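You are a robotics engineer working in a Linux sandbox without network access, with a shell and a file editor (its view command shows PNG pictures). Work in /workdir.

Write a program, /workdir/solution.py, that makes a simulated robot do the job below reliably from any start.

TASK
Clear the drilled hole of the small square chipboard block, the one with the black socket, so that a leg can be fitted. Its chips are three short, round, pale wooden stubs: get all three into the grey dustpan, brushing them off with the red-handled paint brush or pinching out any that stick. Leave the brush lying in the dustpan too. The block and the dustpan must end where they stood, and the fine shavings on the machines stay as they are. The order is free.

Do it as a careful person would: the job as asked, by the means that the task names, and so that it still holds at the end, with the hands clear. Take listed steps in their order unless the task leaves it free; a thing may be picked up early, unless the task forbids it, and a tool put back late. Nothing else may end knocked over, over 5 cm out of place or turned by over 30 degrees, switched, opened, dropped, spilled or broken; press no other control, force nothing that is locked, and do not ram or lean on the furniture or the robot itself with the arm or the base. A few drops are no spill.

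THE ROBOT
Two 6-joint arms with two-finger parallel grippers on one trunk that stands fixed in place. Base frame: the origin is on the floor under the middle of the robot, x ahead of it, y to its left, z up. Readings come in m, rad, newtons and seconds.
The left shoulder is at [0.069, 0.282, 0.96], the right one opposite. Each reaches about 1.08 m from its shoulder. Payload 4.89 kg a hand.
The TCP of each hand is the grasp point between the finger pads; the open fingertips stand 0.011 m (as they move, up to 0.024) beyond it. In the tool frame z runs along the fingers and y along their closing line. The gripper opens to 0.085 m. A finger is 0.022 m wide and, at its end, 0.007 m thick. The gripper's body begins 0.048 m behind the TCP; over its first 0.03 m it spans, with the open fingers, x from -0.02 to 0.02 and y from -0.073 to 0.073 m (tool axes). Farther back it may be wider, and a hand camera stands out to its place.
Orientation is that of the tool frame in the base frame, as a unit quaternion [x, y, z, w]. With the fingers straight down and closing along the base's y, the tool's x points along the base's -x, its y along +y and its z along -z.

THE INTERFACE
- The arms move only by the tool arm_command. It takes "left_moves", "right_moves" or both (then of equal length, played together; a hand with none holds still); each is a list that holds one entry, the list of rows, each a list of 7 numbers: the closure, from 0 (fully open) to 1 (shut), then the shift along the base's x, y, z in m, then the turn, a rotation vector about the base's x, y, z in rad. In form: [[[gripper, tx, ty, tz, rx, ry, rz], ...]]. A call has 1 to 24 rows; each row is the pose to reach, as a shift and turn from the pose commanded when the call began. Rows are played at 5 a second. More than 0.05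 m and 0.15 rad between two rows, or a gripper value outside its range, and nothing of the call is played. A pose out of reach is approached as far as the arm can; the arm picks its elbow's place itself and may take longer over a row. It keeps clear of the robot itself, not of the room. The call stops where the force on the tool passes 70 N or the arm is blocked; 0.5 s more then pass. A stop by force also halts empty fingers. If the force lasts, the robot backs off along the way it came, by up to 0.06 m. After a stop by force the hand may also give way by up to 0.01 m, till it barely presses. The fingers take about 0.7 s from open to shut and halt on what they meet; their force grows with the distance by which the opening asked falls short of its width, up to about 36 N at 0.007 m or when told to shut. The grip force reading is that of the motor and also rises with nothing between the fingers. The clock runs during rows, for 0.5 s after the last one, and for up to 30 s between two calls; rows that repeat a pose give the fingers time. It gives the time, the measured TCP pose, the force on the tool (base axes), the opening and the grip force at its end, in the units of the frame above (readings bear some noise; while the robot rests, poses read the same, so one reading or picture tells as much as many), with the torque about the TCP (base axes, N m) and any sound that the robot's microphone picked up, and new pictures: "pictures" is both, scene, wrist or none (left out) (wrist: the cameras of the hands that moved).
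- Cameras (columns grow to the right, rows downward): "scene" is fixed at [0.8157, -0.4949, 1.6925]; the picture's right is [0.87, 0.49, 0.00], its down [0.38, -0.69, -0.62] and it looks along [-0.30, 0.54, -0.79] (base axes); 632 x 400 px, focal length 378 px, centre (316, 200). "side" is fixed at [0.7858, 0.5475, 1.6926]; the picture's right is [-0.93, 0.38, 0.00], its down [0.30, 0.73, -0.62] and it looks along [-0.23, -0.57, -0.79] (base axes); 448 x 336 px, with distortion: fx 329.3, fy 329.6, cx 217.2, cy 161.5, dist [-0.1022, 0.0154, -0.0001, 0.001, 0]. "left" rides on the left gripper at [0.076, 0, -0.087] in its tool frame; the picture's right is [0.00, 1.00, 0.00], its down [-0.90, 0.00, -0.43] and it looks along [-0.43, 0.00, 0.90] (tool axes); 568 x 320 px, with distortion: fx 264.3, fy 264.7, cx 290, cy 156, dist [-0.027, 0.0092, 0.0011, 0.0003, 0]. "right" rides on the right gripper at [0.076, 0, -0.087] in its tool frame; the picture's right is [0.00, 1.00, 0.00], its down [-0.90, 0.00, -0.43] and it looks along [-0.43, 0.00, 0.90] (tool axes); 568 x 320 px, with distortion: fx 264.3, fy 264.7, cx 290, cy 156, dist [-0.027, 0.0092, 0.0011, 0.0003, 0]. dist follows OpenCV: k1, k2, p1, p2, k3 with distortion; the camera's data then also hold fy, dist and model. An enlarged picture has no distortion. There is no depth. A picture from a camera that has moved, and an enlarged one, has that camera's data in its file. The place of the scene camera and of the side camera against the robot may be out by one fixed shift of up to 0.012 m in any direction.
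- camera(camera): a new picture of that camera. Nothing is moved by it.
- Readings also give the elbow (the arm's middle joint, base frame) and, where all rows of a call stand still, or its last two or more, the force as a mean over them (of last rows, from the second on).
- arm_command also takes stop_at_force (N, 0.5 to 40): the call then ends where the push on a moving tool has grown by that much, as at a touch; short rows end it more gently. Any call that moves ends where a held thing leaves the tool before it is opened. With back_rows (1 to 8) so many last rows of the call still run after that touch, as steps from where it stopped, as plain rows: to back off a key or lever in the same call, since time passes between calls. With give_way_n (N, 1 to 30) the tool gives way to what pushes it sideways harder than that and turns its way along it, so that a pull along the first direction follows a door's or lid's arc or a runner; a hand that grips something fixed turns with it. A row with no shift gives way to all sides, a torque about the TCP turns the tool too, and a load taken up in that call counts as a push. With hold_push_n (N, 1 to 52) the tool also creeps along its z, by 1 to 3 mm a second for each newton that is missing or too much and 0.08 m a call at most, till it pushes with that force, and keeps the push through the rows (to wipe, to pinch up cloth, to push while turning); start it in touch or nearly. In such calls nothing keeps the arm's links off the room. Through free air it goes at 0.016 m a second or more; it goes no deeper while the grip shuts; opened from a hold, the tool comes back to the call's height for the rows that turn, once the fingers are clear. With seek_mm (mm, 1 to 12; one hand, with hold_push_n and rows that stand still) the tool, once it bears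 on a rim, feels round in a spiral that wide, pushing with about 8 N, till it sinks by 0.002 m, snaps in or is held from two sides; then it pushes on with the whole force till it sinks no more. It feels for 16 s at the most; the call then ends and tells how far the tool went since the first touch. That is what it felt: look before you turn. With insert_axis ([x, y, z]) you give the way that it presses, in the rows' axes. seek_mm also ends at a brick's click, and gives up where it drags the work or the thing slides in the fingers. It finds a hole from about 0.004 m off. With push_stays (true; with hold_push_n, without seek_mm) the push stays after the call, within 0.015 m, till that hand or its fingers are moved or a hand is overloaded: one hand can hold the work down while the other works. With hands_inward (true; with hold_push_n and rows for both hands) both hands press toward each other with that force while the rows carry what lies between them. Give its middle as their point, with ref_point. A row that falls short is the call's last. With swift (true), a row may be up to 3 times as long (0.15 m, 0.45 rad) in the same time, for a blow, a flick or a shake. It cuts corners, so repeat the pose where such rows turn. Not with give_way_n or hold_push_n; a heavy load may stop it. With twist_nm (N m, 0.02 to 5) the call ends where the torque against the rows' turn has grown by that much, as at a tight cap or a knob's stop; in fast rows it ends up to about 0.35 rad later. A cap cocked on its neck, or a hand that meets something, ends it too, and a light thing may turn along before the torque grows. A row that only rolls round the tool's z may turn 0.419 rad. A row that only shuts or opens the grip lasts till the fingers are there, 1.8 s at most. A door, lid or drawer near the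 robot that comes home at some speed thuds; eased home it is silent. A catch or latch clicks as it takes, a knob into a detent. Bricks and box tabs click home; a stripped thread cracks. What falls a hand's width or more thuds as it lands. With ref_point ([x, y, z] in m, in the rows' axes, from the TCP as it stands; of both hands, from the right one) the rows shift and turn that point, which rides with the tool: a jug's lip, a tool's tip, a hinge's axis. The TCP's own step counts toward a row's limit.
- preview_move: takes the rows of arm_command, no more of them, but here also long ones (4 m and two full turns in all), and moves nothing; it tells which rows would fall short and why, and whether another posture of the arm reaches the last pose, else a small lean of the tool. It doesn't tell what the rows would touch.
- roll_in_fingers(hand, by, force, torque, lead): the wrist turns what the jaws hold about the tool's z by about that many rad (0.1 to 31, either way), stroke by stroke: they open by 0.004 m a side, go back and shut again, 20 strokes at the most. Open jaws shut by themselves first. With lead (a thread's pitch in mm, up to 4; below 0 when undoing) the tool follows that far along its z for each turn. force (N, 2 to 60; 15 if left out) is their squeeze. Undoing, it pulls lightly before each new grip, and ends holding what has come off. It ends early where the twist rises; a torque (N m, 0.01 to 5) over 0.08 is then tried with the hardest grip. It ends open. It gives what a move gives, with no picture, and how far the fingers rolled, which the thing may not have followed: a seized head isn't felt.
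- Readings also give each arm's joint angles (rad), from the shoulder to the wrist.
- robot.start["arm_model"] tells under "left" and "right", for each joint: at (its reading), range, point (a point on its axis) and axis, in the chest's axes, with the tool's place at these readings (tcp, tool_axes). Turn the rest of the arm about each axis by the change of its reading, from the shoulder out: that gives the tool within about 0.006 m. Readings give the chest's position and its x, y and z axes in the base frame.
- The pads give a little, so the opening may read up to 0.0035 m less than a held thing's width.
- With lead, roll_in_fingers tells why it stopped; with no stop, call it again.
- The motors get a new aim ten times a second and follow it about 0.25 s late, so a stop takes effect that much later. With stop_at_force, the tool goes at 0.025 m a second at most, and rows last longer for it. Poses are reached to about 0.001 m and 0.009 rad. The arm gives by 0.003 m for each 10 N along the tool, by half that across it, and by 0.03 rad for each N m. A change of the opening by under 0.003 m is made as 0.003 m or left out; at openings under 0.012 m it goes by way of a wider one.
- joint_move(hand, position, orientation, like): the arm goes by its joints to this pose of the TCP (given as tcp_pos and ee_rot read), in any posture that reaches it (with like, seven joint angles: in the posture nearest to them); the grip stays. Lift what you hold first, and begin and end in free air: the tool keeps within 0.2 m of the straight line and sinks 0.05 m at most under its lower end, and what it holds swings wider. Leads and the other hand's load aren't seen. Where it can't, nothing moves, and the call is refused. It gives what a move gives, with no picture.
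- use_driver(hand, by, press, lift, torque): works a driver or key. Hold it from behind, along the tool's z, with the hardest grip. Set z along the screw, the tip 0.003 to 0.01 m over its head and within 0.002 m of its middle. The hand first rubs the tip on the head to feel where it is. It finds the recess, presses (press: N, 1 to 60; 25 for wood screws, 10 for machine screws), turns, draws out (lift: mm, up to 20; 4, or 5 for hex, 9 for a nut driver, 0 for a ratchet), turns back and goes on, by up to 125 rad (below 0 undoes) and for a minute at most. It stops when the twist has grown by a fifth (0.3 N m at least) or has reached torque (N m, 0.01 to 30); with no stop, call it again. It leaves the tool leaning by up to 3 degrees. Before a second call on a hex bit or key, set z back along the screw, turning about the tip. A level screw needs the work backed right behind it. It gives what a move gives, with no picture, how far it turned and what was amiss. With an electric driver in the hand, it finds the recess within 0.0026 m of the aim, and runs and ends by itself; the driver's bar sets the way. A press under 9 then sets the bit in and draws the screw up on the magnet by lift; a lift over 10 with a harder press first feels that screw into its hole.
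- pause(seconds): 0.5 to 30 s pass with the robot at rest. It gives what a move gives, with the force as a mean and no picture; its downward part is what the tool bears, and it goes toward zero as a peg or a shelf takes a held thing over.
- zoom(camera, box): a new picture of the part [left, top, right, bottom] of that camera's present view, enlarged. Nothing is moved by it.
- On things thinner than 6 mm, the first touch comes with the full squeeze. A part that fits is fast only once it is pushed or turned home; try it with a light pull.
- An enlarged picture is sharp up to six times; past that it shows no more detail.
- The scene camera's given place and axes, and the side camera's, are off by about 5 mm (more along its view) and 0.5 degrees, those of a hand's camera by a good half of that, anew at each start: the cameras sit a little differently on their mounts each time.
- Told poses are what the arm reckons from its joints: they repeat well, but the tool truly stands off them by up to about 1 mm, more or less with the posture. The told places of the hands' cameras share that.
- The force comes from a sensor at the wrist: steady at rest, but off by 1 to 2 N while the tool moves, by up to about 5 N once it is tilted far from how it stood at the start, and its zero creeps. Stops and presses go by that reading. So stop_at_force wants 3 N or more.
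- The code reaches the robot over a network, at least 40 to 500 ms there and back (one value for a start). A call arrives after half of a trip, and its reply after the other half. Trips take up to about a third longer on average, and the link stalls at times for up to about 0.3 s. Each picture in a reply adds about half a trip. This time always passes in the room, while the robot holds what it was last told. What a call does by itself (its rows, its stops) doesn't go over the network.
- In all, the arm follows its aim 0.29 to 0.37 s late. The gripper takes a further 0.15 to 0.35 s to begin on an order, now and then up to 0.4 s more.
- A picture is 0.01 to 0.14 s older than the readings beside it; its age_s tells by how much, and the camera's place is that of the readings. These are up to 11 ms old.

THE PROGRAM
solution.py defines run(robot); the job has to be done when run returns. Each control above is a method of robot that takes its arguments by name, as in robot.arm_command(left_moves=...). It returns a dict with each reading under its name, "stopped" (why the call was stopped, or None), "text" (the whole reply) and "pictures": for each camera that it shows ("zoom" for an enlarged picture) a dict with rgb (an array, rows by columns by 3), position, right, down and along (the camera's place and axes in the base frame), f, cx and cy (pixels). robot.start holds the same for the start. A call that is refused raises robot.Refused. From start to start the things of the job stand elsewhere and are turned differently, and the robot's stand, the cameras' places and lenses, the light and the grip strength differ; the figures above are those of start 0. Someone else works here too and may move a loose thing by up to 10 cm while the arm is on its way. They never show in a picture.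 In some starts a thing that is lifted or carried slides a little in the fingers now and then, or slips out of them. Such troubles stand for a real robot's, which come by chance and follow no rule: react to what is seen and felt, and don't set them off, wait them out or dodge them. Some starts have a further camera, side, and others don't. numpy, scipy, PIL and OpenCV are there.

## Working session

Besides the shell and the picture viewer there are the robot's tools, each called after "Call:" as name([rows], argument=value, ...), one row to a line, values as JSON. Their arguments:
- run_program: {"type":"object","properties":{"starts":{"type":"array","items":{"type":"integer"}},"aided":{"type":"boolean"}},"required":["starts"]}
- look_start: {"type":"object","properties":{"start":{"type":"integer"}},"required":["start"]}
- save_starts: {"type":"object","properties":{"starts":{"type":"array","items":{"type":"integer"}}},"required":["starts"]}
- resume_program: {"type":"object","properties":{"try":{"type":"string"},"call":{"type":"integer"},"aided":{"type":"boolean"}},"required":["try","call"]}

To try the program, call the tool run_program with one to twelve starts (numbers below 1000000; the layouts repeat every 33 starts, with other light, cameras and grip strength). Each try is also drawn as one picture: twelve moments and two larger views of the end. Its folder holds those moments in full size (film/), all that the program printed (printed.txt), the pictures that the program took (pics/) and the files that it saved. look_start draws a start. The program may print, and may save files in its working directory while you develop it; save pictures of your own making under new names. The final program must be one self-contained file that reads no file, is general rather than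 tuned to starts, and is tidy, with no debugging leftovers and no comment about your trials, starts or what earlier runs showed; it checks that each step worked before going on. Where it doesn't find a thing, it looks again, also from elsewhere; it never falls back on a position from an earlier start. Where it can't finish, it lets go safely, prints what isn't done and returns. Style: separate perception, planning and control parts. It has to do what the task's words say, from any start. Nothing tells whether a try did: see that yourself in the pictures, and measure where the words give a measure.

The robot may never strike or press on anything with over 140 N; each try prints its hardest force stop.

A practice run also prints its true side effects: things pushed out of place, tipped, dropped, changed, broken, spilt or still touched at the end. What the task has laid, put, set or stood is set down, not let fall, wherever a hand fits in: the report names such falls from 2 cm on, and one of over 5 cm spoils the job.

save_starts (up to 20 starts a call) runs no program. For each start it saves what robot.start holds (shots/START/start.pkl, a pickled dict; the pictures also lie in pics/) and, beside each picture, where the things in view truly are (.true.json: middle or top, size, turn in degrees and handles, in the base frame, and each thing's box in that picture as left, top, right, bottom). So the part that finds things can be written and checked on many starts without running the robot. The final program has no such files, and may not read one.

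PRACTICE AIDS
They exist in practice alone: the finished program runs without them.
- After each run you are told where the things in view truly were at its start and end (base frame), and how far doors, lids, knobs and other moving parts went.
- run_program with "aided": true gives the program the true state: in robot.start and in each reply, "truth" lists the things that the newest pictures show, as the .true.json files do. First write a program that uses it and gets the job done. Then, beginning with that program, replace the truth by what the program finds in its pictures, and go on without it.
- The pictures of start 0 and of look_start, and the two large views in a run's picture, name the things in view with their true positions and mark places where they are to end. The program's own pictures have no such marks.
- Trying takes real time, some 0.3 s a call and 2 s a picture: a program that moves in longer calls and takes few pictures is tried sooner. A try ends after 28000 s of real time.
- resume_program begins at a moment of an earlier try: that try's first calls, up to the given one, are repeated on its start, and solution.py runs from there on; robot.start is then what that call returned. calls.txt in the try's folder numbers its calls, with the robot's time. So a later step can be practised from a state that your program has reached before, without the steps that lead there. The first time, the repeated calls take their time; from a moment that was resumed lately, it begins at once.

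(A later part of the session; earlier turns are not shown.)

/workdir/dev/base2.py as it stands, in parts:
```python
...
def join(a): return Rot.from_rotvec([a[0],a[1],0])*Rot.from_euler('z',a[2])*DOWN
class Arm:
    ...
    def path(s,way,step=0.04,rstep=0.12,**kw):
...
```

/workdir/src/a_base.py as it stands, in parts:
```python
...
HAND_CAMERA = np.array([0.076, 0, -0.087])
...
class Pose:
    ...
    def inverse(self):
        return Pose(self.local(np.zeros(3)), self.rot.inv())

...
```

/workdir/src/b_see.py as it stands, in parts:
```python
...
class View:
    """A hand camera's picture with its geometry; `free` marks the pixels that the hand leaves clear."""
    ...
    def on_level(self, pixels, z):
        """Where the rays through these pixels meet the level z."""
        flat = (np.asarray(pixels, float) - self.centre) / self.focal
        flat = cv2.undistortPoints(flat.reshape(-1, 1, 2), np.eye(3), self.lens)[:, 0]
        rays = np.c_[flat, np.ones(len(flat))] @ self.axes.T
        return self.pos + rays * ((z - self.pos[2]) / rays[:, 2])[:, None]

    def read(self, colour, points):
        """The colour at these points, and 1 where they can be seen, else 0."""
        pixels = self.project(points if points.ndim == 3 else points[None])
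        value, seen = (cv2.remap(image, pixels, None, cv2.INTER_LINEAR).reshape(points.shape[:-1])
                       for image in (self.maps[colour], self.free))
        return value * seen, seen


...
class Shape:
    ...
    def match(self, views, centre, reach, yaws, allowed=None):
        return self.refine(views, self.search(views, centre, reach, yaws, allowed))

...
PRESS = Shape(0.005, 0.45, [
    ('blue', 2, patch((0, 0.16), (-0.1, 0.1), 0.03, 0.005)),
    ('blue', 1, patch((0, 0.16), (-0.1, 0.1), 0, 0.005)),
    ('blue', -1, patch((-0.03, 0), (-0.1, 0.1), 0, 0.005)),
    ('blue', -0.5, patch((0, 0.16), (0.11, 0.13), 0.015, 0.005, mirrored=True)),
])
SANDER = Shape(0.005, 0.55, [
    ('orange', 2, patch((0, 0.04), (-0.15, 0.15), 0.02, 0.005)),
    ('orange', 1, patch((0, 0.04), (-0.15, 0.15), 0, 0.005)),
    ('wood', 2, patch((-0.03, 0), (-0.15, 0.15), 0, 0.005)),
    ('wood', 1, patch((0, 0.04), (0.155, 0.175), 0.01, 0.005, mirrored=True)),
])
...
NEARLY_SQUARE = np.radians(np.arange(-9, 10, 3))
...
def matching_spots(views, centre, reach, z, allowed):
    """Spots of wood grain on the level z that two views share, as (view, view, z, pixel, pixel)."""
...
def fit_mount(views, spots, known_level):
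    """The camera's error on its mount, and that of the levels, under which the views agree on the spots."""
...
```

```bash
cd /workdir; head -48 runs/021_start24/printed.txt | cut -c1-230; ls runs/021_start24/pics | grep png | head -40 | tr '\n' ' '; head -30 runs/021_start24/calls.txt | cut -c1-150
```

```text
#14 t29 c10 survey_left level 0.8998 block (719 318 900 y-2 p-0) T(720 316 909 y-90 t0) stubs (718 316 939 y90 p-0) (680 316 923 y89 p-0) (718 277 923 y89 p-0) edge (576 325 900 y-0 p-0) mach 5
#27 t55 c1 locate_pan (670 54 900 y90 p-0) T(670 44 932 y-90 t0)
#49 t91 c3 locate_brush (680 -210 900 y-17 p-0) T(680 -219 908 y-17 t0)
#49 t91 c6 survey_right brush (680 -210 900 y-17 p-0) T(680 -219 908 y-17 t0) pan (670 54 900 y90 p-0) mach (620 390 900 y0 p-0) (779 -208 900 y8 p-0) (725 -397 900 y0 p-0)
   shown 0.00 of 0.00
#55 t105 c0 take right at [-35.   0.  26.] open 0.046 w 0.0217 got 0.0249
#60 t116 c0 put (675 -16 905 y135 p-0)
#65 t127 c1 locate_brush (675 -14 905 y132 p-0) T(673 -12 913 y132 t2)
#67 t129 c0 locate_pan (669 54 900 y90 p-0) T(669 47 932 y-90 t0)
   shown 0.78 of 0.33
#72 t140 c0 take left at [72.  0. 45.] open 0.055 w 0.0216 got 0.0216
#80 t165 c0 locate_pan (683 74 900 y-92 p-0) T(684 79 932 y88 t0)
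   shown 0.66 of 0.34
#85 t175 c0 take left at [72.  0. 45.] open 0.055 w 0.0216 got 0.0220
#91 t184 c0 locate_pan (683 82 900 y-92 p-0) T(684 87 932 y88 t0)
   shown 0.71 of 0.84
#96 t195 c0 take left at [-48.  -0.  26.] open 0.048 w 0.0217 got 0.0240
#104 t213 c0 make_stroke face 88 [ 2. 73. 37.] -> [  -7. -177.   37.] v0.72
#108 t218 c3 locate_stubs (680 321 923 y89 p-0) (725 271 905 y90 p-0) (709 179 910 y86 p-0)
        T(711 173 909 y-93 t46) (720 278 923 y-91 t0) (681 319 923 y-91 t0)
#114 t234 c0 make_stroke face 88 [-48.  53.  21.] -> [ -56. -180.   21.] v0.72
#118 t240 c3 locate_stubs (724 270 905 y90 p-0) (673 201 910 y88 p-0) (709 179 910 y86 p-0)
        T(711 173 909 y-93 t46) (720 278 923 y-91 t0) (674 198 911 y-91 t5)
#124 t258 c0 make_stroke face 88 [-43. -67.   8.] -> [ -47. -180.    8.] v0.10
#128 t263 c3 locate_stubs (724 270 905 y91 p-0) (669 123 910 y88 p-0) (709 179 910 y86 p-0)
        T(711 173 909 y-93 t46) (720 278 923 y-91 t0) (670 117 909 y-92 t0)
#134 t279 c0 make_stroke face -182 [ 29. -53.  21.] -> [-29. -51.  21.] v0.05
#138 t283 c3 locate_stubs (682 282 923 y90 p-0) (669 125 910 y89 p-0) (709 179 910 y86 p-0)
        T(711 173 909 y-93 t46) (682 279 923 y-92 t0) (670 117 909 y-92 t0)
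#144 t299 c0 make_stroke face 88 [-50.  34.  21.] -> [ -58. -180.   21.] v0.72
#148 t305 c3 locate_stubs (669 123 910 y89 p-0) (676 182 910 y95 p-0) (709 179 910 y86 p-0)
        T(711 173 909 y-93 t46) (677 177 909 y-84 t0) (670 117 909 y-92 t0)
#152 t316 c0 put (686 162 905 y-137 p-0)
#157 t323 c1 locate_brush (692 167 905 y-136 p-0) T(686 161 921 y-137 t4)
#173 t346 c8 locate_stubs (676 185 902 y101 p-49)
        T(711 173 909 y-93 t45) (677 177 909 y-84 t1) (670 117 909 y-92 t2)
Looking again: no stray stub can be pinched.
#201 t397 c6 locate_stubs (675 186 907 y42 p70)
        T(711 173 909 y-93 t45) (677 177 909 y-84 t1) (670 117 909 y-92 t2)
Looking again: no stray stub can be pinched.
#228 t448 c8 locate_stubs (675 186 907 y44 p70)
        T(711 173 909 y-93 t45) (677 177 909 y-84 t1) (670 117 909 y-92 t2)
Looking again: no stray stub can be pinched.
#255 t500 c8 locate_stubs (676 189 904 y6 p77)
        T(711 173 909 y-93 t45) (677 177 909 y-84 t1) (670 117 909 y-92 t2)
Looking again: no stray stub can be pinched.
#282 t553 c8 locate_stubs (676 186 904 y103 p-64)
        T(711 173 909 y-93 t45) (677 177 909 y-84 t1) (670 117 909 y-92 t2)
000_left.png 000_right.png 000_scene.png 000_side.png 002_left.png 005_left.png 007_left.png 010_left.png 012_left.png 022_right.png 025_right.png 027_right.png 033_left.png 035_left.png 039_right.png 042_right.png 044_right.png 047_right.png 049_right.png 052_right.png 054_right.png 057_right.png 061_left.png 063_left.png 069_right.png 082_left.png 084_left.png 087_left.png 090_left.png 103_left.png 107_left.png 116_left.png 120_left.png 134_left.png 136_left.png 146_left.png 148_left.png 157_left.png 159_left.png 168_left.png 1 2.3 s arm_command
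2 2.4 s camera
3 7.9 s arm_command
4 8.0 s camera
5 10.1 s arm_command
6 10.2 s camera
7 13.3 s arm_command
8 13.4 s camera
9 16.6 s arm_command
10 16.6 s camera
11 22.1 s arm_command
12 25.3 s arm_command
13 28.5 s arm_command
14 29.4 s arm_command
15 34.9 s arm_command
16 37.7 s arm_command
17 37.8 s camera
18 41.6 s arm_command
19 41.7 s camera
20 43.7 s arm_command
21 43.8 s camera
22 47.1 s arm_command
23 49.6 s arm_command
24 52.6 s arm_command
25 52.7 s camera
26 55.1 s arm_command
27 55.2 s camera
28 58.2 s arm_command
29 60.7 s arm_command
30 60.8 s camera
```

```bash
cd /workdir && cat dev/mont.py; R=runs/021_start24/pics; python3 dev/mont.py pics/a.png 3 568 $R/022_right.png $R/025_right.png $R/027_right.png runs/020_start24/pics/022_right.png runs/020_start24/pics/025_right.png runs/020_start24/pics/027_right.png $R/069_right.png $R/007_left.png $R/010_left.png; cat $R/022_right.json; ls $R | grep png | sed -n 41,64p | tr '\n' ' '
```

```text
import sys,cv2,numpy as np
out=sys.argv[1]; cols=int(sys.argv[2]); W=int(sys.argv[3]); fs=sys.argv[4:]
ims=[]
for f in fs:
    im=cv2.imread(f); h=int(round(im.shape[0]*W/im.shape[1])); im=cv2.resize(im,(W,h),interpolation=cv2.INTER_AREA if W<im.shape[1] else cv2.INTER_CUBIC)
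    cv2.putText(im,'/'.join(x for x in f.split('/')[1:] if x not in('pics','film'))[:-4],(3,14),0,0.45,(0,255,255),1); ims.append(im)
rows=[]
for i in range(0,len(ims),cols):
    r=ims[i:i+cols]; H=max(x.shape[0] for x in r)
    r=[np.pad(x,((0,H-x.shape[0]),(0,0),(0,0))) for x in r]
    r+= [np.zeros((H,W,3),np.uint8)]*(cols-len(r))
    rows.append(np.hstack(r))
cv2.imwrite(out,np.vstack(rows))
{"position": [0.6794, -0.4278, 1.3138], "right": [-0.9315, 0.3636, -0.0059], "down": [0.3263, 0.8429, 0.4278], "along": [0.1605, 0.3966, -0.9039], "f": 264.3, "cx": 290.0, "cy": 156.0, "fy": 264.7, "dist": [-0.027, 0.0092, 0.0011, 0.0003, 0], "model": "radial", "age_s": 0.027}170_left.png 179_left.png 181_left.png 189_left.png 191_left.png 193_left.png 195_left.png 198_left.png 200_left.png 202_left.png 204_left.png 206_left.png 208_left.png 211_left.png 213_left.png 217_right.png 219_right.png 224_left.png 226_left.png 228_left.png 230_left.png 232_left.png 234_left.png 237_left.png 
```

View /workdir/pics/a.png

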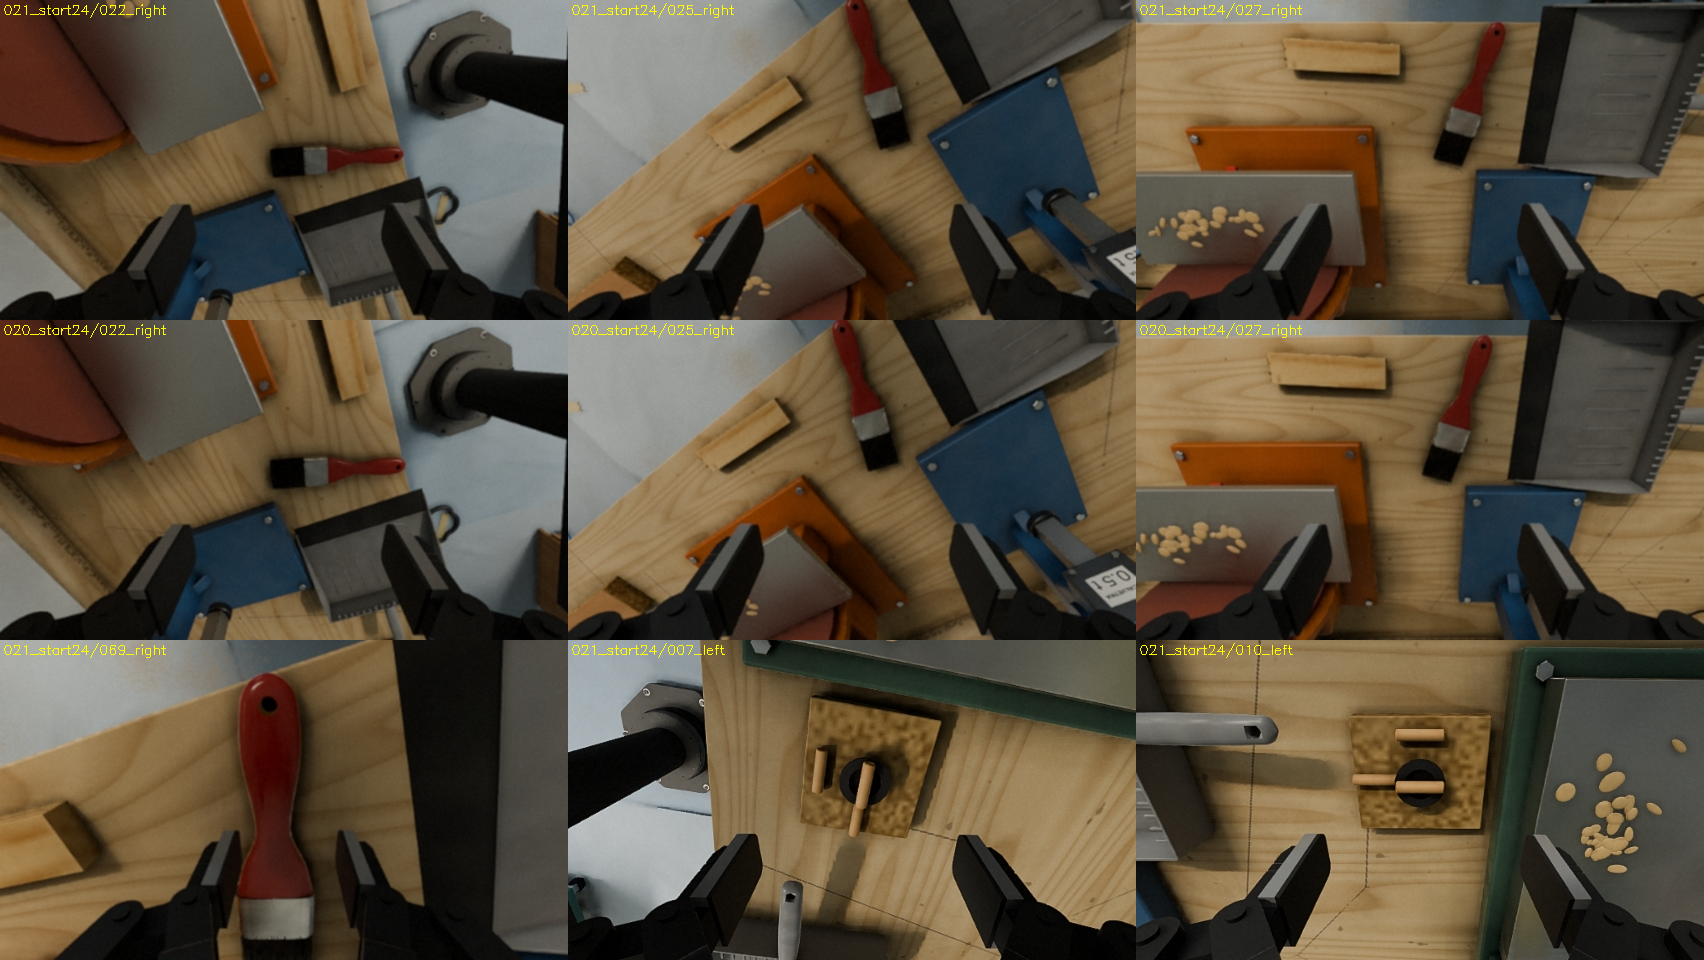

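```bash
cd /workdir && cat > dev/rp.py <<'E'
import pickle,json,glob,sys,time,os
exec(''.join(open('/workdir/src/'+f).read() for f in('a_base.py','b_see.py','c_plan.py')))
def campose(j): return Pose(np.array(j['position']),Rotation.from_matrix(np.array([j['right'],j['down'],j['along']]).T))
CAM=Pose(HAND_CAMERA,Rotation.from_matrix(np.array([[0,1,0],[-0.902,0,-0.431],[-0.431,0,0.902]]).T))
def load(run,name,opening=0.085,mount=np.zeros(6)):
    f=f'/workdir/runs/{run}/pics/{name}'; j=json.load(open(f+'.json')); j['rgb']=cv2.imread(f+'.png')[:,:,::-1]
    return View(j,campose(j)*CAM.inverse(),opening,mount)
def fmt(p): return 'None' if p is None else '(%.0f %.0f %.0f y%.1f p%.0f)'%(*(p.pos*1e3),np.degrees(p.yaw),np.degrees(p.pitch))
E
cat > /tmp/t.py <<'E'
import sys; sys.path.insert(0,'dev')
from rp import *
for run in('020_start24','021_start24'):
    R=[load(run,n+'_right') for n in('022','025','027')]; c=np.array([0.735,-0.3,0.9])
    sp=matching_spots(R,c,0.22,0.9,lambda p:True); S=np.array(sp)
    gaps=np.array([R[int(s[0])].on_level([s[3:5]],0.9)[0]-R[int(s[1])].on_level([s[5:7]],0.9)[0] for s in S])[:,:2]
    print(len(sp)); print(np.c_[S[:,:2],np.array([R[int(s[0])].on_level([s[3:5]],0.9)[0][:2] for s in S])*1e3,gaps*1e3].round().astype(int).tolist())
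    for k in range(2):
        print([ '%.2f %s'%(m.score,fmt(m.pose)) for sh in(PRESS,SANDER) for m in [sh.match([v],c,0.4,NEARLY_SQUARE) for v in R]])
        if k==0: print((fit_mount(R,sp,True)[0]*1e3).round(1))
E
python3 /tmp/t.py
```

```text
183
[[0, 1, 587, -340, -3, 6], [0, 1, 587, -292, 3, 0], [0, 1, 587, -280, 4, 0], [0, 1, 587, -268, -2, 9], [0, 1, 587, -256, 3, 2], [0, 1, 623, -304, 0, 11], [0, 1, 635, -304, 0, 10], [0, 1, 647, -304, 1, 8], [0, 1, 695, -424, -2, -1], [0, 1, 695, -412, -2, -1], [0, 1, 695, -400, 0, 4], [0, 1, 695, -388, 0, 4], [0, 1, 695, -292, 1, 5], [0, 1, 695, -172, 1, 4], [0, 1, 695, -148, 1, 8], [0, 1, 707, -400, 0, 5], [0, 1, 707, -340, 0, 5], [0, 1, 707, -328, 0, 5], [0, 1, 707, -304, 1, 5], [0, 1, 707, -292, 1, 5], [0, 1, 707, -280, 1, 5], [0, 1, 707, -172, 0, 5], [0, 1, 719, -352, 1, 5], [0, 1, 719, -340, 0, 5], [0, 1, 719, -328, 0, 5], [0, 1, 719, -292, 0, 7], [0, 1, 719, -172, 1, 5], [0, 1, 719, -160, 1, 5], [0, 1, 731, -352, 1, 4], [0, 1, 731, -340, 0, 5], [0, 1, 731, -328, 0, 5], [0, 1, 731, -172, 1, 5], [0, 1, 731, -160, 1, 5], [0, 1, 743, -184, 1, 8], [0, 1, 755, -160, 1, 6], [0, 1, 767, -160, 1, 6], [0, 1, 767, -148, 1, 6], [0, 1, 791, -280, -3, 11], [0, 1, 803, -244, -3, -1], [0, 1, 803, -220, -1, 10], [0, 2, 587, -280, 0, 3], [0, 2, 587, -268, 0, 3], [0, 2, 587, -256, 0, 3], [0, 2, 599, -328, 9, 10], [0, 2, 599, -304, -1, 8], [0, 2, 611, -304, -2, 8], [0, 2, 623, -304, -1, 7], [0, 2, 635, -328, -5, 9], [0, 2, 635, -316, -5, 9], [0, 2, 635, -304, -1, 7], [0, 2, 635, -232, -1, 4], [0, 2, 647, -316, -5, 9], [0, 2, 647, -304, 0, 5], [0, 2, 695, -412, -1, 3], [0, 2, 695, -400, 0, 5], [0, 2, 695, -388, -1, 3], [0, 2, 695, -292, -1, 4], [0, 2, 695, -280, -1, 4], [0, 2, 707, -400, -1, 4], [0, 2, 707, -352, -1, 4], [0, 2, 707, -340,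 -1, 4], [0, 2, 707, -328, -1, 4], [0, 2, 707, -304, -1, 4], [0, 2, 707, -292, -1, 4], [0, 2, 707, -280, -1, 5], [0, 2, 707, -172, -1, 4], [0, 2, 707, -160, -1, 3], [0, 2, 719, -352, -1, 4], [0, 2, 719, -340, -1, 4], [0, 2, 719, -328, 0, 4], [0, 2, 719, -316, 0, 3], [0, 2, 719, -304, -1, 5], [0, 2, 719, -292, -1, 5], [0, 2, 719, -172, 0, 4], [0, 2, 719, -160, -1, 4], [0, 2, 731, -352, -1, 4], [0, 2, 731, -340, -1, 4], [0, 2, 731, -328, -1, 4], [0, 2, 731, -172, 0, 4], [0, 2, 731, -160, 0, 4], [0, 2, 743, -352, -8, 6], [0, 2, 743, -280, -1, 4], [0, 2, 743, -184, -1, 4], [0, 2, 779, -280, -6, 6], [0, 2, 791, -280, -5, 6], [0, 2, 791, -196, -2, 9], [0, 2, 803, -244, -5, -4], [0, 2, 803, -220, -3, 7], [0, 2, 815, -220, -1, 3], [1, 2, 587, -508, -1, -6], [1, 2, 587, -496, -2, -6], [1, 2, 587, -316, -1, -4], [1, 2, 587, -292, -2, 0], [1, 2, 587, -280, -2, 0], [1, 2, 587, -268, -1, -2], [1, 2, 587, -256, -2, 0], [1, 2, 599, -508, -2, -6], [1, 2, 599, -496, -2, -6], [1, 2, 599, -340, -2, -4], [1, 2, 599, -328, -2, -4], [1, 2, 599, -316, -1, -4], [1, 2, 599, -232, -1, -2], [1, 2, 611, -520, -1, -6], [1, 2, 611, -508, -2, -6], [1, 2, 611, -496, -2, -6], [1, 2, 611, -484, -2, -6], [1, 2, 611, -316, -1, -3], [1, 2, 611, -232, -1, -2], [1, 2, 623, -520, -1, -6], [1, 2, 623, -508, -2, -6], [1, 2, 623, -496, -2, -5], [1, 2, 623, -352, -2, -5], [1, 2, 623, -316, -1, -3], [1, 2, 635, -508, -1, -5], [1, 2, 635, -340, -2, -5], [1, 2, 635, -328, -2, -5], [1, 2, 635, -148, -1, -2], [1, 2, 647, -496, -2, -2], [1, 2, 647, -340, -2, -5], [1, 2, 647, -328, -2, -5], [1, 2, 647, -316, -1, -4], [1, 2, 647, -148, -1, -1], [1, 2, 659, -316, -1, -3], [1, 2, 659, -184, -2, -4], [1, 2, 659, -148, -1, -1], [1, 2, 671, -460, -1, -2], [1, 2, 671, -448, -1, -2], [1, 2, 671, -436, -1, -1], [1, 2, 671, -148,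 -1, -1], [1, 2, 683, -448, -1, -2], [1, 2, 683, -268, -2, -4], [1, 2, 683, -184, -2, -5], [1, 2, 683, -148, -1, -1], [1, 2, 695, -496, -4, -5], [1, 2, 695, -424, -2, -4], [1, 2, 695, -412, -1, -1], [1, 2, 695, -400, -1, -1], [1, 2, 695, -388, -2, -1], [1, 2, 695, -292, -1, -1], [1, 2, 695, -172, -1, -1], [1, 2, 707, -412, -1, -1], [1, 2, 707, -400, -1, -1], [1, 2, 707, -388, -1, -1], [1, 2, 707, -352, -1, -2], [1, 2, 707, -340, -1, -2], [1, 2, 707, -328, -2, -1], [1, 2, 707, -316, -2, 0], [1, 2, 707, -304, -1, -1], [1, 2, 707, -292, -1, -1], [1, 2, 707, -172, -1, -2], [1, 2, 707, -160, -1, -1], [1, 2, 719, -352, -1, -1], [1, 2, 719, -340, -1, -1], [1, 2, 719, -328, -1, -2], [1, 2, 719, -316, -1, -2], [1, 2, 719, -304, -1, -1], [1, 2, 719, -292, -3, 3], [1, 2, 719, -184, -1, -2], [1, 2, 719, -172, -1, -1], [1, 2, 719, -160, -1, -1], [1, 2, 719, -148, -1, -1], [1, 2, 731, -352, -1, -1], [1, 2, 731, -340, -1, -1], [1, 2, 731, -184, -1, -2], [1, 2, 731, -172, -1, -1], [1, 2, 731, -160, -1, -1], [1, 2, 731, -148, -1, -1], [1, 2, 743, -340, -1, -1], [1, 2, 743, -280, -2, -3], [1, 2, 743, -148, -1, -1], [1, 2, 755, -196, -1, -3], [1, 2, 755, -148, -1, -2], [1, 2, 767, -208, -1, -4], [1, 2, 767, -160, -1, -1], [1, 2, 767, -148, -1, -1], [1, 2, 779, -148, -1, -1], [1, 2, 791, -292, -2, -5], [1, 2, 791, -280, -2, -5], [1, 2, 803, -232, -1, -2], [1, 2, 803, -220, -2, -3], [1, 2, 815, -220, -1, -2], [1, 2, 839, -316, -2, -3], [1, 2, 839, -304, -2, -4]]
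['0.91 (801 -92 900 y-1.0 p-0)', '0.90 (803 -100 900 y-1.7 p-0)', '0.63 (803 -103 900 y3.4 p-0)', '0.20 (721 -504 900 y0.1 p-0)', '0.48 (710 -492 900 y-12.9 p-0)', '0.92 (726 -528 900 y-0.2 p-0)']
[-0.5 -4.4 30.7  3.1  4.1  2.3]
['0.84 (794 -108 900 y-2.1 p-0)', '0.84 (797 -101 900 y-7.1 p-0)', '0.59 (796 -107 900 y3.1 p-0)', '0.18 (713 -494 900 y-0.4 p-0)', '0.46 (713 -507 900 y-5.3 p-0)', '0.89 (723 -511 900 y-0.1 p-0)']
197
[[0, 1, 587, -268, 4, 0], [0, 1, 587, -256, 3, 2], [0, 1, 611, -304, -1, 11], [0, 1, 623, -160, 1, 3], [0, 1, 647, -304, 1, 8], [0, 1, 671, -436, 0, 6], [0, 1, 683, -448, 0, 6], [0, 1, 683, -436, 0, 5], [0, 1, 695, -412, 0, 5], [0, 1, 695, -400, 0, 5], [0, 1, 695, -388, 1, 6], [0, 1, 695, -352, -2, -5], [0, 1, 695, -292, 1, 5], [0, 1, 695, -280, 1, 5], [0, 1, 695, -268, 1, 8], [0, 1, 695, -172, 1, 3], [0, 1, 707, -448, -2, 4], [0, 1, 707, -400, 1, 6], [0, 1, 707, -388, 1, 6], [0, 1, 707, -352, 0, 5], [0, 1, 707, -340, 0, 5], [0, 1, 707, -328, 0, 5], [0, 1, 707, -316, -1, 8], [0, 1, 707, -304, 1, 4], [0, 1, 707, -292, 1, 5], [0, 1, 707, -280, 1, 5], [0, 1, 707, -172, 2, 2], [0, 1, 719, -352, 1, 5], [0, 1, 719, -340, 1, 5], [0, 1, 719, -328, 0, 5], [0, 1, 719, -316, 1, 5], [0, 1, 719, -304, 1, 4], [0, 1, 719, -292, 2, 2], [0, 1, 719, -172, 1, 5], [0, 1, 719, -160, 1, 5], [0, 1, 731, -352, 1, 4], [0, 1, 731, -340, 1, 5], [0, 1, 731, -328, 1, 5], [0, 1, 731, -184, 1, 10], [0, 1, 731, -172, 1, 5], [0, 1, 731, -160, 1, 5], [0, 1, 743, -340, -1, 5], [0, 1, 755, -280, 1, 8], [0, 1, 767, -196, 2, 10], [0, 1, 779, -196, 2, 11], [0, 1, 791, -280, -3, 10], [0, 1, 791, -196, 2, 6], [0, 1, 803, -244, -4, 0], [0, 1, 803, -220, -1, 11], [0, 1, 815, -316, 0, -7], [0, 1, 815, -232, 0, 5], [0, 1, 815, -220, 0, 5], [0, 1, 827, -220, 1, -1], [0, 2, 587, -280, 0, 2], [0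, 2, 587, -268, 0, 2], [0, 2, 587, -256, 0, 2], [0, 2, 599, -328, -5, 10], [0, 2, 599, -316, -4, 10], [0, 2, 599, -304, -1, 8], [0, 2, 611, -328, -5, 10], [0, 2, 623, -160, -1, 8], [0, 2, 635, -328, -5, 10], [0, 2, 635, -316, -5, 9], [0, 2, 635, -304, -1, 7], [0, 2, 647, -316, -5, 9], [0, 2, 647, -304, 0, 5], [0, 2, 671, -436, -1, 4], [0, 2, 683, -448, -1, 4], [0, 2, 683, -436, -1, 4], [0, 2, 695, -400, -1, 3], [0, 2, 695, -388, -2, 1], [0, 2, 695, -352, -1, 4], [0, 2, 695, -304, -1, 4], [0, 2, 695, -292, -1, 4], [0, 2, 695, -280, -1, 4], [0, 2, 695, -268, 0, 5], [0, 2, 695, -172, 0, 3], [0, 2, 707, -400, 0, 4], [0, 2, 707, -352, -2, 4], [0, 2, 707, -340, -2, 4], [0, 2, 707, -328, -1, 4], [0, 2, 707, -316, -1, 4], [0, 2, 707, -304, -1, 4], [0, 2, 707, -292, -1, 4], [0, 2, 707, -280, -1, 4], [0, 2, 707, -172, 0, 3], [0, 2, 719, -352, -1, 3], [0, 2, 719, -340, -1, 4], [0, 2, 719, -328, -1, 4], [0, 2, 719, -304, 0, 2], [0, 2, 719, -292, 1, 1], [0, 2, 719, -280, 0, 2], [0, 2, 719, -172, -1, 3], [0, 2, 719, -160, -1, 3], [0, 2, 731, -352, -1, 3], [0, 2, 731, -340, -1, 3], [0, 2, 731, -328, -1, 4], [0, 2, 731, -316, -1, 4], [0, 2, 731, -184, 0, 5], [0, 2, 731, -172, -1, 3], [0, 2, 731, -160, -1, 3], [0, 2, 743, -340, -3, 5], [0, 2, 743, -184, 0, 2], [0, 2, 755, -280, -1, 5], [0, 2, 755, -196, -4, 8], [0, 2, 767, -280, 0, 4], [0, 2, 779, -280, -6, 6], [0, 2, 791, -280, -5, 6], [0, 2, 791, -268, -4, 7], [0, 2, 791, -196, -1, 8], [0, 2, 803, -220, -2, 8], [1, 2, 587, -508, -1, -5], [1, 2, 587, -496, -1, -5], [1, 2, 587, -328, -2, -5], [1, 2, 587, -280, -2, -1], [1, 2, 587, -268, -2, -1], [1, 2, 587, -256, -2, 0], [1, 2, 599, -508, -2, -6], [1, 2, 599, -496, -2, -6], [1, 2, 599, -340, -2, -5], [1, 2, 599, -328, -2, -5], [1, 2, 599, -316, -1, -3], [1, 2, 611, -508, -2, -6], [1, 2,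 611, -496, -3, -6], [1, 2, 611, -484, -2, -6], [1, 2, 611, -316, -1, -3], [1, 2, 611, -232, 0, -4], [1, 2, 623, -520, -1, -6], [1, 2, 623, -508, -2, -6], [1, 2, 623, -496, -3, -6], [1, 2, 623, -352, -3, -6], [1, 2, 635, -508, -2, -5], [1, 2, 635, -340, -3, -5], [1, 2, 635, -328, -3, -5], [1, 2, 635, -148, -1, -2], [1, 2, 647, -496, -2, -3], [1, 2, 647, -340, -2, -5], [1, 2, 647, -328, -3, -5], [1, 2, 647, -316, -2, -4], [1, 2, 647, -148, -1, -1], [1, 2, 659, -316, -2, -4], [1, 2, 659, -184, -2, -5], [1, 2, 659, -148, -1, -1], [1, 2, 671, -460, -1, -2], [1, 2, 671, -448, -1, -2], [1, 2, 671, -436, -1, -2], [1, 2, 683, -448, -1, -2], [1, 2, 683, -268, -2, -4], [1, 2, 683, -148, -1, -2], [1, 2, 695, -496, -1, -1], [1, 2, 695, -400, -2, -4], [1, 2, 695, -388, -2, -3], [1, 2, 695, -304, -2, -2], [1, 2, 695, -292, -2, -1], [1, 2, 695, -280, -2, 1], [1, 2, 707, -400, -1, -3], [1, 2, 707, -364, -4, -1], [1, 2, 707, -352, -2, -2], [1, 2, 707, -340, -2, -1], [1, 2, 707, -328, -1, -1], [1, 2, 707, -316, -1, -2], [1, 2, 707, -304, -2, -1], [1, 2, 707, -292, -2, -1], [1, 2, 707, -280, -2, 1], [1, 2, 707, -172, -2, -1], [1, 2, 719, -364, -2, -2], [1, 2, 719, -352, -1, -2], [1, 2, 719, -340, -1, -2], [1, 2, 719, -328, -1, -1], [1, 2, 719, -316, -1, -2], [1, 2, 719, -304, -1, -2], [1, 2, 719, -292, -1, -2], [1, 2, 719, -280, -4, -3], [1, 2, 719, -184, -1, -2], [1, 2, 719, -172, -1, -1], [1, 2, 719, -160, -1, -2], [1, 2, 719, -148, -1, -1], [1, 2, 731, -352, -2, -2], [1, 2, 731, -340, -1, -2], [1, 2, 731, -328, -1, -2], [1, 2, 731, -280, -1, -3], [1, 2, 731, -184, -1, -2], [1, 2, 731, -172, -1, -2], [1, 2, 731, -160, -1, -2], [1, 2, 731, -148, -1, -1], [1, 2, 743, -340, -1, -1], [1, 2, 743, -148, -1, -1], [1, 2, 755, -292, -2, -4], [1, 2, 755, -196, -1, -2], [1, 2, 755, -148, -1, -2], [1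, 2, 767, -148, -2, -2], [1, 2, 791, -280, -2, -4], [1, 2, 803, -232, -1, -3], [1, 2, 815, -232, -3, -1], [1, 2, 815, -220, -2, -1], [1, 2, 839, -220, -1, -4], [1, 2, 887, -220, -1, -2]]
['0.91 (801 -93 900 y-0.7 p-0)', '0.90 (802 -100 900 y-1.3 p-0)', '0.57 (804 -103 900 y4.0 p-0)', '0.27 (719 -497 900 y0.3 p-0)', '0.53 (707 -505 900 y-13.3 p-0)', '0.93 (725 -527 900 y0.0 p-0)']
[ -0.5 -12.7 148.   11.6   6.8   3. ]
['0.50 (775 -178 900 y-2.7 p-0)', '0.52 (779 -196 900 y6.6 p-0)', '0.37 (781 -131 900 y-1.1 p-0)', '0.14 (710 -479 900 y0.3 p-0)', '0.46 (705 -481 900 y-10.1 p-0)', '0.59 (725 -394 900 y0.2 p-0)']
```

```bash
cd /workdir; ls; wc -l src/*; cat src/a_base.py
```

```text
dev
pics
runs
shots
solution.py
src
start0
summ.py
summ2.py
  233 src/a_base.py
  381 src/b_see.py
  373 src/c_plan.py
  429 src/d_do.py
 1416 total
"""Clear three wooden stubs off the socket block into the dustpan and leave the brush in it too.

The right hand lays the brush in the dustpan. The left hand slides the pan round until its lip
meets the block, takes the brush and sweeps the stubs in, lays the brush down, pinches out any
stub that is left, and slides the pan back.
"""
import copy
import itertools
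from collections import namedtuple
from contextlib import suppress
from dataclasses import dataclass, field, replace

import cv2
import numpy as np
from scipy.optimize import least_squares, minimize
from scipy.spatial.transform import Rotation

# --------------------------------------------------------------------------------------------
# Sizes of the things, in m, each in its own frame with z from the surface that it stands on
# --------------------------------------------------------------------------------------------

BLOCK_HALF, BLOCK_TOP = (0.055, 0.06), 0.018
SOCKET_RADIUS, SOCKET_TOP = 0.021, 0.034
STUB_COUNT, STUB_HALF, STUB_RADIUS = 3, 0.02, 0.005

# The pan's x runs from the lip to the end of the handle.
PAN_LIP, PAN_STRIP, PAN_BACK, PAN_END = -0.1715, -0.127, 0.042, 0.1715
PAN_HALF, PAN_FLOOR, PAN_WALL = 0.1215, 0.005, 0.06
PAN_HANDLE_HALF, PAN_HANDLE_Z = 0.0108, 0.049

# The brush's x runs from the end of the handle to the tip; the profile holds (x, half width).
BRUSH_HALF, BRUSH_THICK, BRUSH_FERRULE, BRUSH_BRISTLES = 0.11, 0.016, 0.018, 0.056
BRUSH_PROFILE = np.array([(-0.11, 0.003), (-0.105, 0.009), (-0.095, 0.0135), (-0.08, 0.015),
                          (-0.06, 0.0135), (-0.045, 0.011), (-0.03, 0.01), (-0.02, 0.012),
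                          (-0.01, 0.017), (0, 0.021), (0.018, 0.0245), (0.11, 0.0255)])

JAW_OPEN = 0.085
HAND_CAMERA = np.array([0.076, 0, -0.087])
UP = np.array([0., 0., 1.])


class Trouble(Exception):
    """A step could not be done."""


# --------------------------------------------------------------------------------------------
# Geometry
# --------------------------------------------------------------------------------------------

def wrap(angle):
    return (angle + np.pi) % (2 * np.pi) - np.pi


def heading(angle):
    return np.array([np.cos(angle), np.sin(angle), 0.])


def lattice(*axes):
    """All points with one coordinate from each of the axes."""
    return np.stack(np.meshgrid(*axes, indexing='ij'), -1).reshape(-1, len(axes)).astype(float)


def spread(low, high, step):
    """The middles of equal cells, each about a step long, that fill low..high."""
    count = max(1, round((high - low) / step))
    return low + (high - low) * (np.arange(count) + 0.5) / count


@dataclass(frozen=True, eq=False)
class Pose:
    pos: np.ndarray
    rot: Rotation

    @staticmethod
    def level(pos, yaw, pitch=0.):
        """A frame whose x heads along yaw and dips by pitch."""
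        return Pose(np.array(pos, float), Rotation.from_euler('ZY', [yaw, pitch]))

    @property
    def axis(self):
        return self.rot.apply([1., 0., 0.])

    @property
    def yaw(self):
        side = self.rot.apply([0., 1., 0.])
        return np.arctan2(-side[0], side[1])

    @property
    def pitch(self):
        return np.arctan2(-self.axis[2], self.axis @ heading(self.yaw))

    def at(self, local):
        return self.pos + self.rot.apply(np.array(local, float))

    def local(self, points):
        return self.rot.inv().apply(np.asarray(points) - self.pos)

    def shifted(self, shift):
        return replace(self, pos=self.pos + shift)

    def inverse(self):
        return Pose(self.local(np.zeros(3)), self.rot.inv())

    def __mul__(self, other):
        return Pose(self.at(other.pos), self.rot * other.rot)

    def near(self, other, distance, angle):
        return (np.linalg.norm(self.pos - other.pos) < distance
                and (self.rot * other.rot.inv()).magnitude() < angle)


def tool_pose(pos, yaw, lean=0., toward=0.):
    """The tool pointing down with its camera looking along yaw, then leaned to point toward a heading."""
    swing = Rotation.from_rotvec(lean * heading(toward - np.pi / 2))
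    return Pose(np.array(pos, float), swing * Rotation.from_euler('ZY', [yaw, np.pi]))


def fingertip_reach(opening):
    """How far the fingertips, which swing on levers, stand beyond the TCP."""
    def lever(width):
        return np.sqrt(0.057 ** 2 - (width / 2 - 0.0065) ** 2)
    return 0.011 + lever(opening) - lever(JAW_OPEN)


def brush_half_width(x):
    return np.interp(x, *BRUSH_PROFILE.T)


@dataclass(frozen=True)
class Solid:
    """A box between two corners in a frame, with its upright edges grown by a rounding."""
    frame: Pose
    low: tuple
    high: tuple
    rounding: float = 0.

    def distance(self, points):
        local = self.frame.local(points)
        out = np.maximum(self.low - local, local - self.high)
        flat = np.hypot(*np.maximum(out[:, :2], 0).T) + np.minimum(out[:, :2].max(axis=1), 0) - self.rounding
        up = out[:, 2]
        return np.hypot(np.maximum(flat, 0), np.maximum(up, 0)) + np.minimum(np.maximum(flat, up), 0)


def clearance(balls, solids):
    """The least gap between balls, given as rows of x, y, z and radius, and solids."""
    return min(((solid.distance(balls[:, :3]) - balls[:, 3]).min() for solid in solids), default=np.inf)


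def balls(points, radius=0.):
    return np.c_[points, np.full(len(points), radius)]


PRESS_BOXES = [((0, -0.1, 0), (0.25, 0.1, 0.032)), ((0.1, -0.03, 0), (0.25, 0.03, 0.3)),
               ((0.095, -0.07, 0.13), (0.25, 0.045, 0.31)), ((0.11, -0.07, 0.3), (0.19, -0.04, 0.44)),
               ((0.055, -0.078, 0.42), (0.135, -0.032, 0.57))]
SANDER_BOXES = [((0, -0.15, 0), (0.35, 0.15, 0.022)), ((0.04, -0.115, 0), (0.35, 0.115, 0.15)),
                ((0.003, -0.15, 0.135), (0.145, 0.15, 0.157)), ((0.145, -0.135, 0.1), (0.35, 0.135, 0.29))]
BORER_BOXES = [((0, 0, 0), (0.45, 0.5, 0.028)), ((0.02, 0.02, 0), (0.45, 0.48, 0.07)),
               ((0.29, 0, 0), (0.45, 0.5, 0.16)), ((0.22, 0.16, 0), (0.45, 0.34, 0.6)),
               ((0.09, 0.15, 0.5), (0.45, 0.2, 0.66))]
PAN_BOXES = [((0.03, -0.118, 0), (PAN_BACK + 0.004, 0.118, PAN_WALL + 0.004)),
             ((PAN_BACK, -PAN_HANDLE_HALF, 0.04), (PAN_END, PAN_HANDLE_HALF, 0.06))] + [
    ((x, min(0.113 * side, 0.123 * side), 0), (PAN_BACK, max(0.113 * side, 0.123 * side), top))
    for x, top in ((-0.16, 0.017), (-0.12, 0.032), (-0.08, 0.047), (-0.04, 0.062)) for side in (-1, 1)]


@dataclass
class Bench:
    """What is known of the bench and of the things on it."""
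    level: float = None
    edge: Pose = None
    block: Pose = None
    pan: Pose = None
    brush: Pose = None
    stubs: list = field(default_factory=list)
    machines: list = field(default_factory=list)

    def support(self, points):
        """The height over the bench of what a small thing would rest on at each point; NaN off the bench."""
        height = np.where(self.edge.local(points)[:, 0] > 0, 0, np.nan)
        for machine in self.machines:
            height[machine.distance(points) < 0.001] = np.nan
        if self.pan is not None:
            height[in_pan(self.pan, points, 0, PAN_LIP)] = PAN_FLOOR
        on_block = np.abs(self.block.local(points)[:, :2])
        height[(on_block < BLOCK_HALF).all(axis=1)] = BLOCK_TOP
        height[np.hypot(*on_block.T) < SOCKET_RADIUS] = SOCKET_TOP
        return height

    def slab(self):
        """The bench's top; all the room under its level while the edge is not known."""
        return Solid(self.edge or Pose.level((0, 0, self.level), 0), (0, -3, -1), (3, 3, 0))

    def pan_floor(self):
        return Solid(self.pan, (PAN_STRIP - 0.01, -PAN_HALF, 0), (PAN_BACK, PAN_HALF, PAN_FLOOR))

    def solids(self, but=()):
        """Everything that a hand has to keep clear of, but for the things given."""
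        parts = [(self.block, (-BLOCK_HALF[0], -BLOCK_HALF[1], 0), (*BLOCK_HALF, BLOCK_TOP)),
                 (self.block, (0, 0, 0), (0, 0, SOCKET_TOP), SOCKET_RADIUS),
                 (self.brush, (-BRUSH_HALF, -0.015, 0), (0, 0.015, BRUSH_THICK)),
                 (self.brush, (-0.01, -0.0255, 0), (BRUSH_HALF, 0.0255, BRUSH_THICK))]
        parts += [(self.pan, *box) for box in PAN_BOXES]
        stub_size = np.array([STUB_HALF, STUB_RADIUS, STUB_RADIUS])
        parts += [(stub, -stub_size, stub_size) for stub in self.stubs]
        return self.machines + [Solid(*part) for part in parts
                                if part[0] is not None and part[0] not in but]

    def move_pan(self, pose):
        """Note that the pan has been slid to a pose, and with it what lies in it."""
        pan = Pose.level(np.r_[pose.pos[:2], self.level], pose.yaw)
        self.brush, *self.stubs = (pan * self.pan.inverse() * thing
                                   if thing and in_pan(self.pan, thing.pos[None], 0, PAN_LIP)[0] else thing
                                   for thing in [self.brush, *self.stubs])
        self.pan = pan

    def stray_stubs(self):
        """The stubs that do not lie well inside the pan, behind its sloping lip."""
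        return [stub for stub in self.stubs if not in_pan(self.pan, stub.pos[None], 0.022, PAN_STRIP + 0.005)[0]
                or stub.pos[2] > self.level + 0.04]

    def brush_in_pan(self):
        return (self.brush is not None and abs(self.brush.pitch) < 0.2
                and in_pan(self.pan, self.brush.pos[None], 0.03, PAN_STRIP)[0]
                and in_pan(self.pan, self.brush.at([(-0.1, 0, 0), (0.1, 0, 0)]), 0, PAN_LIP).all())


def in_pan(pan, points, margin, front):
    """Which points lie over the pan's floor behind a front line, with a margin to that line and the sides."""
    x, y = pan.local(points)[:, :2].T
    return (front + margin < x) & (x < PAN_BACK) & (np.abs(y) < PAN_HALF - margin)
```

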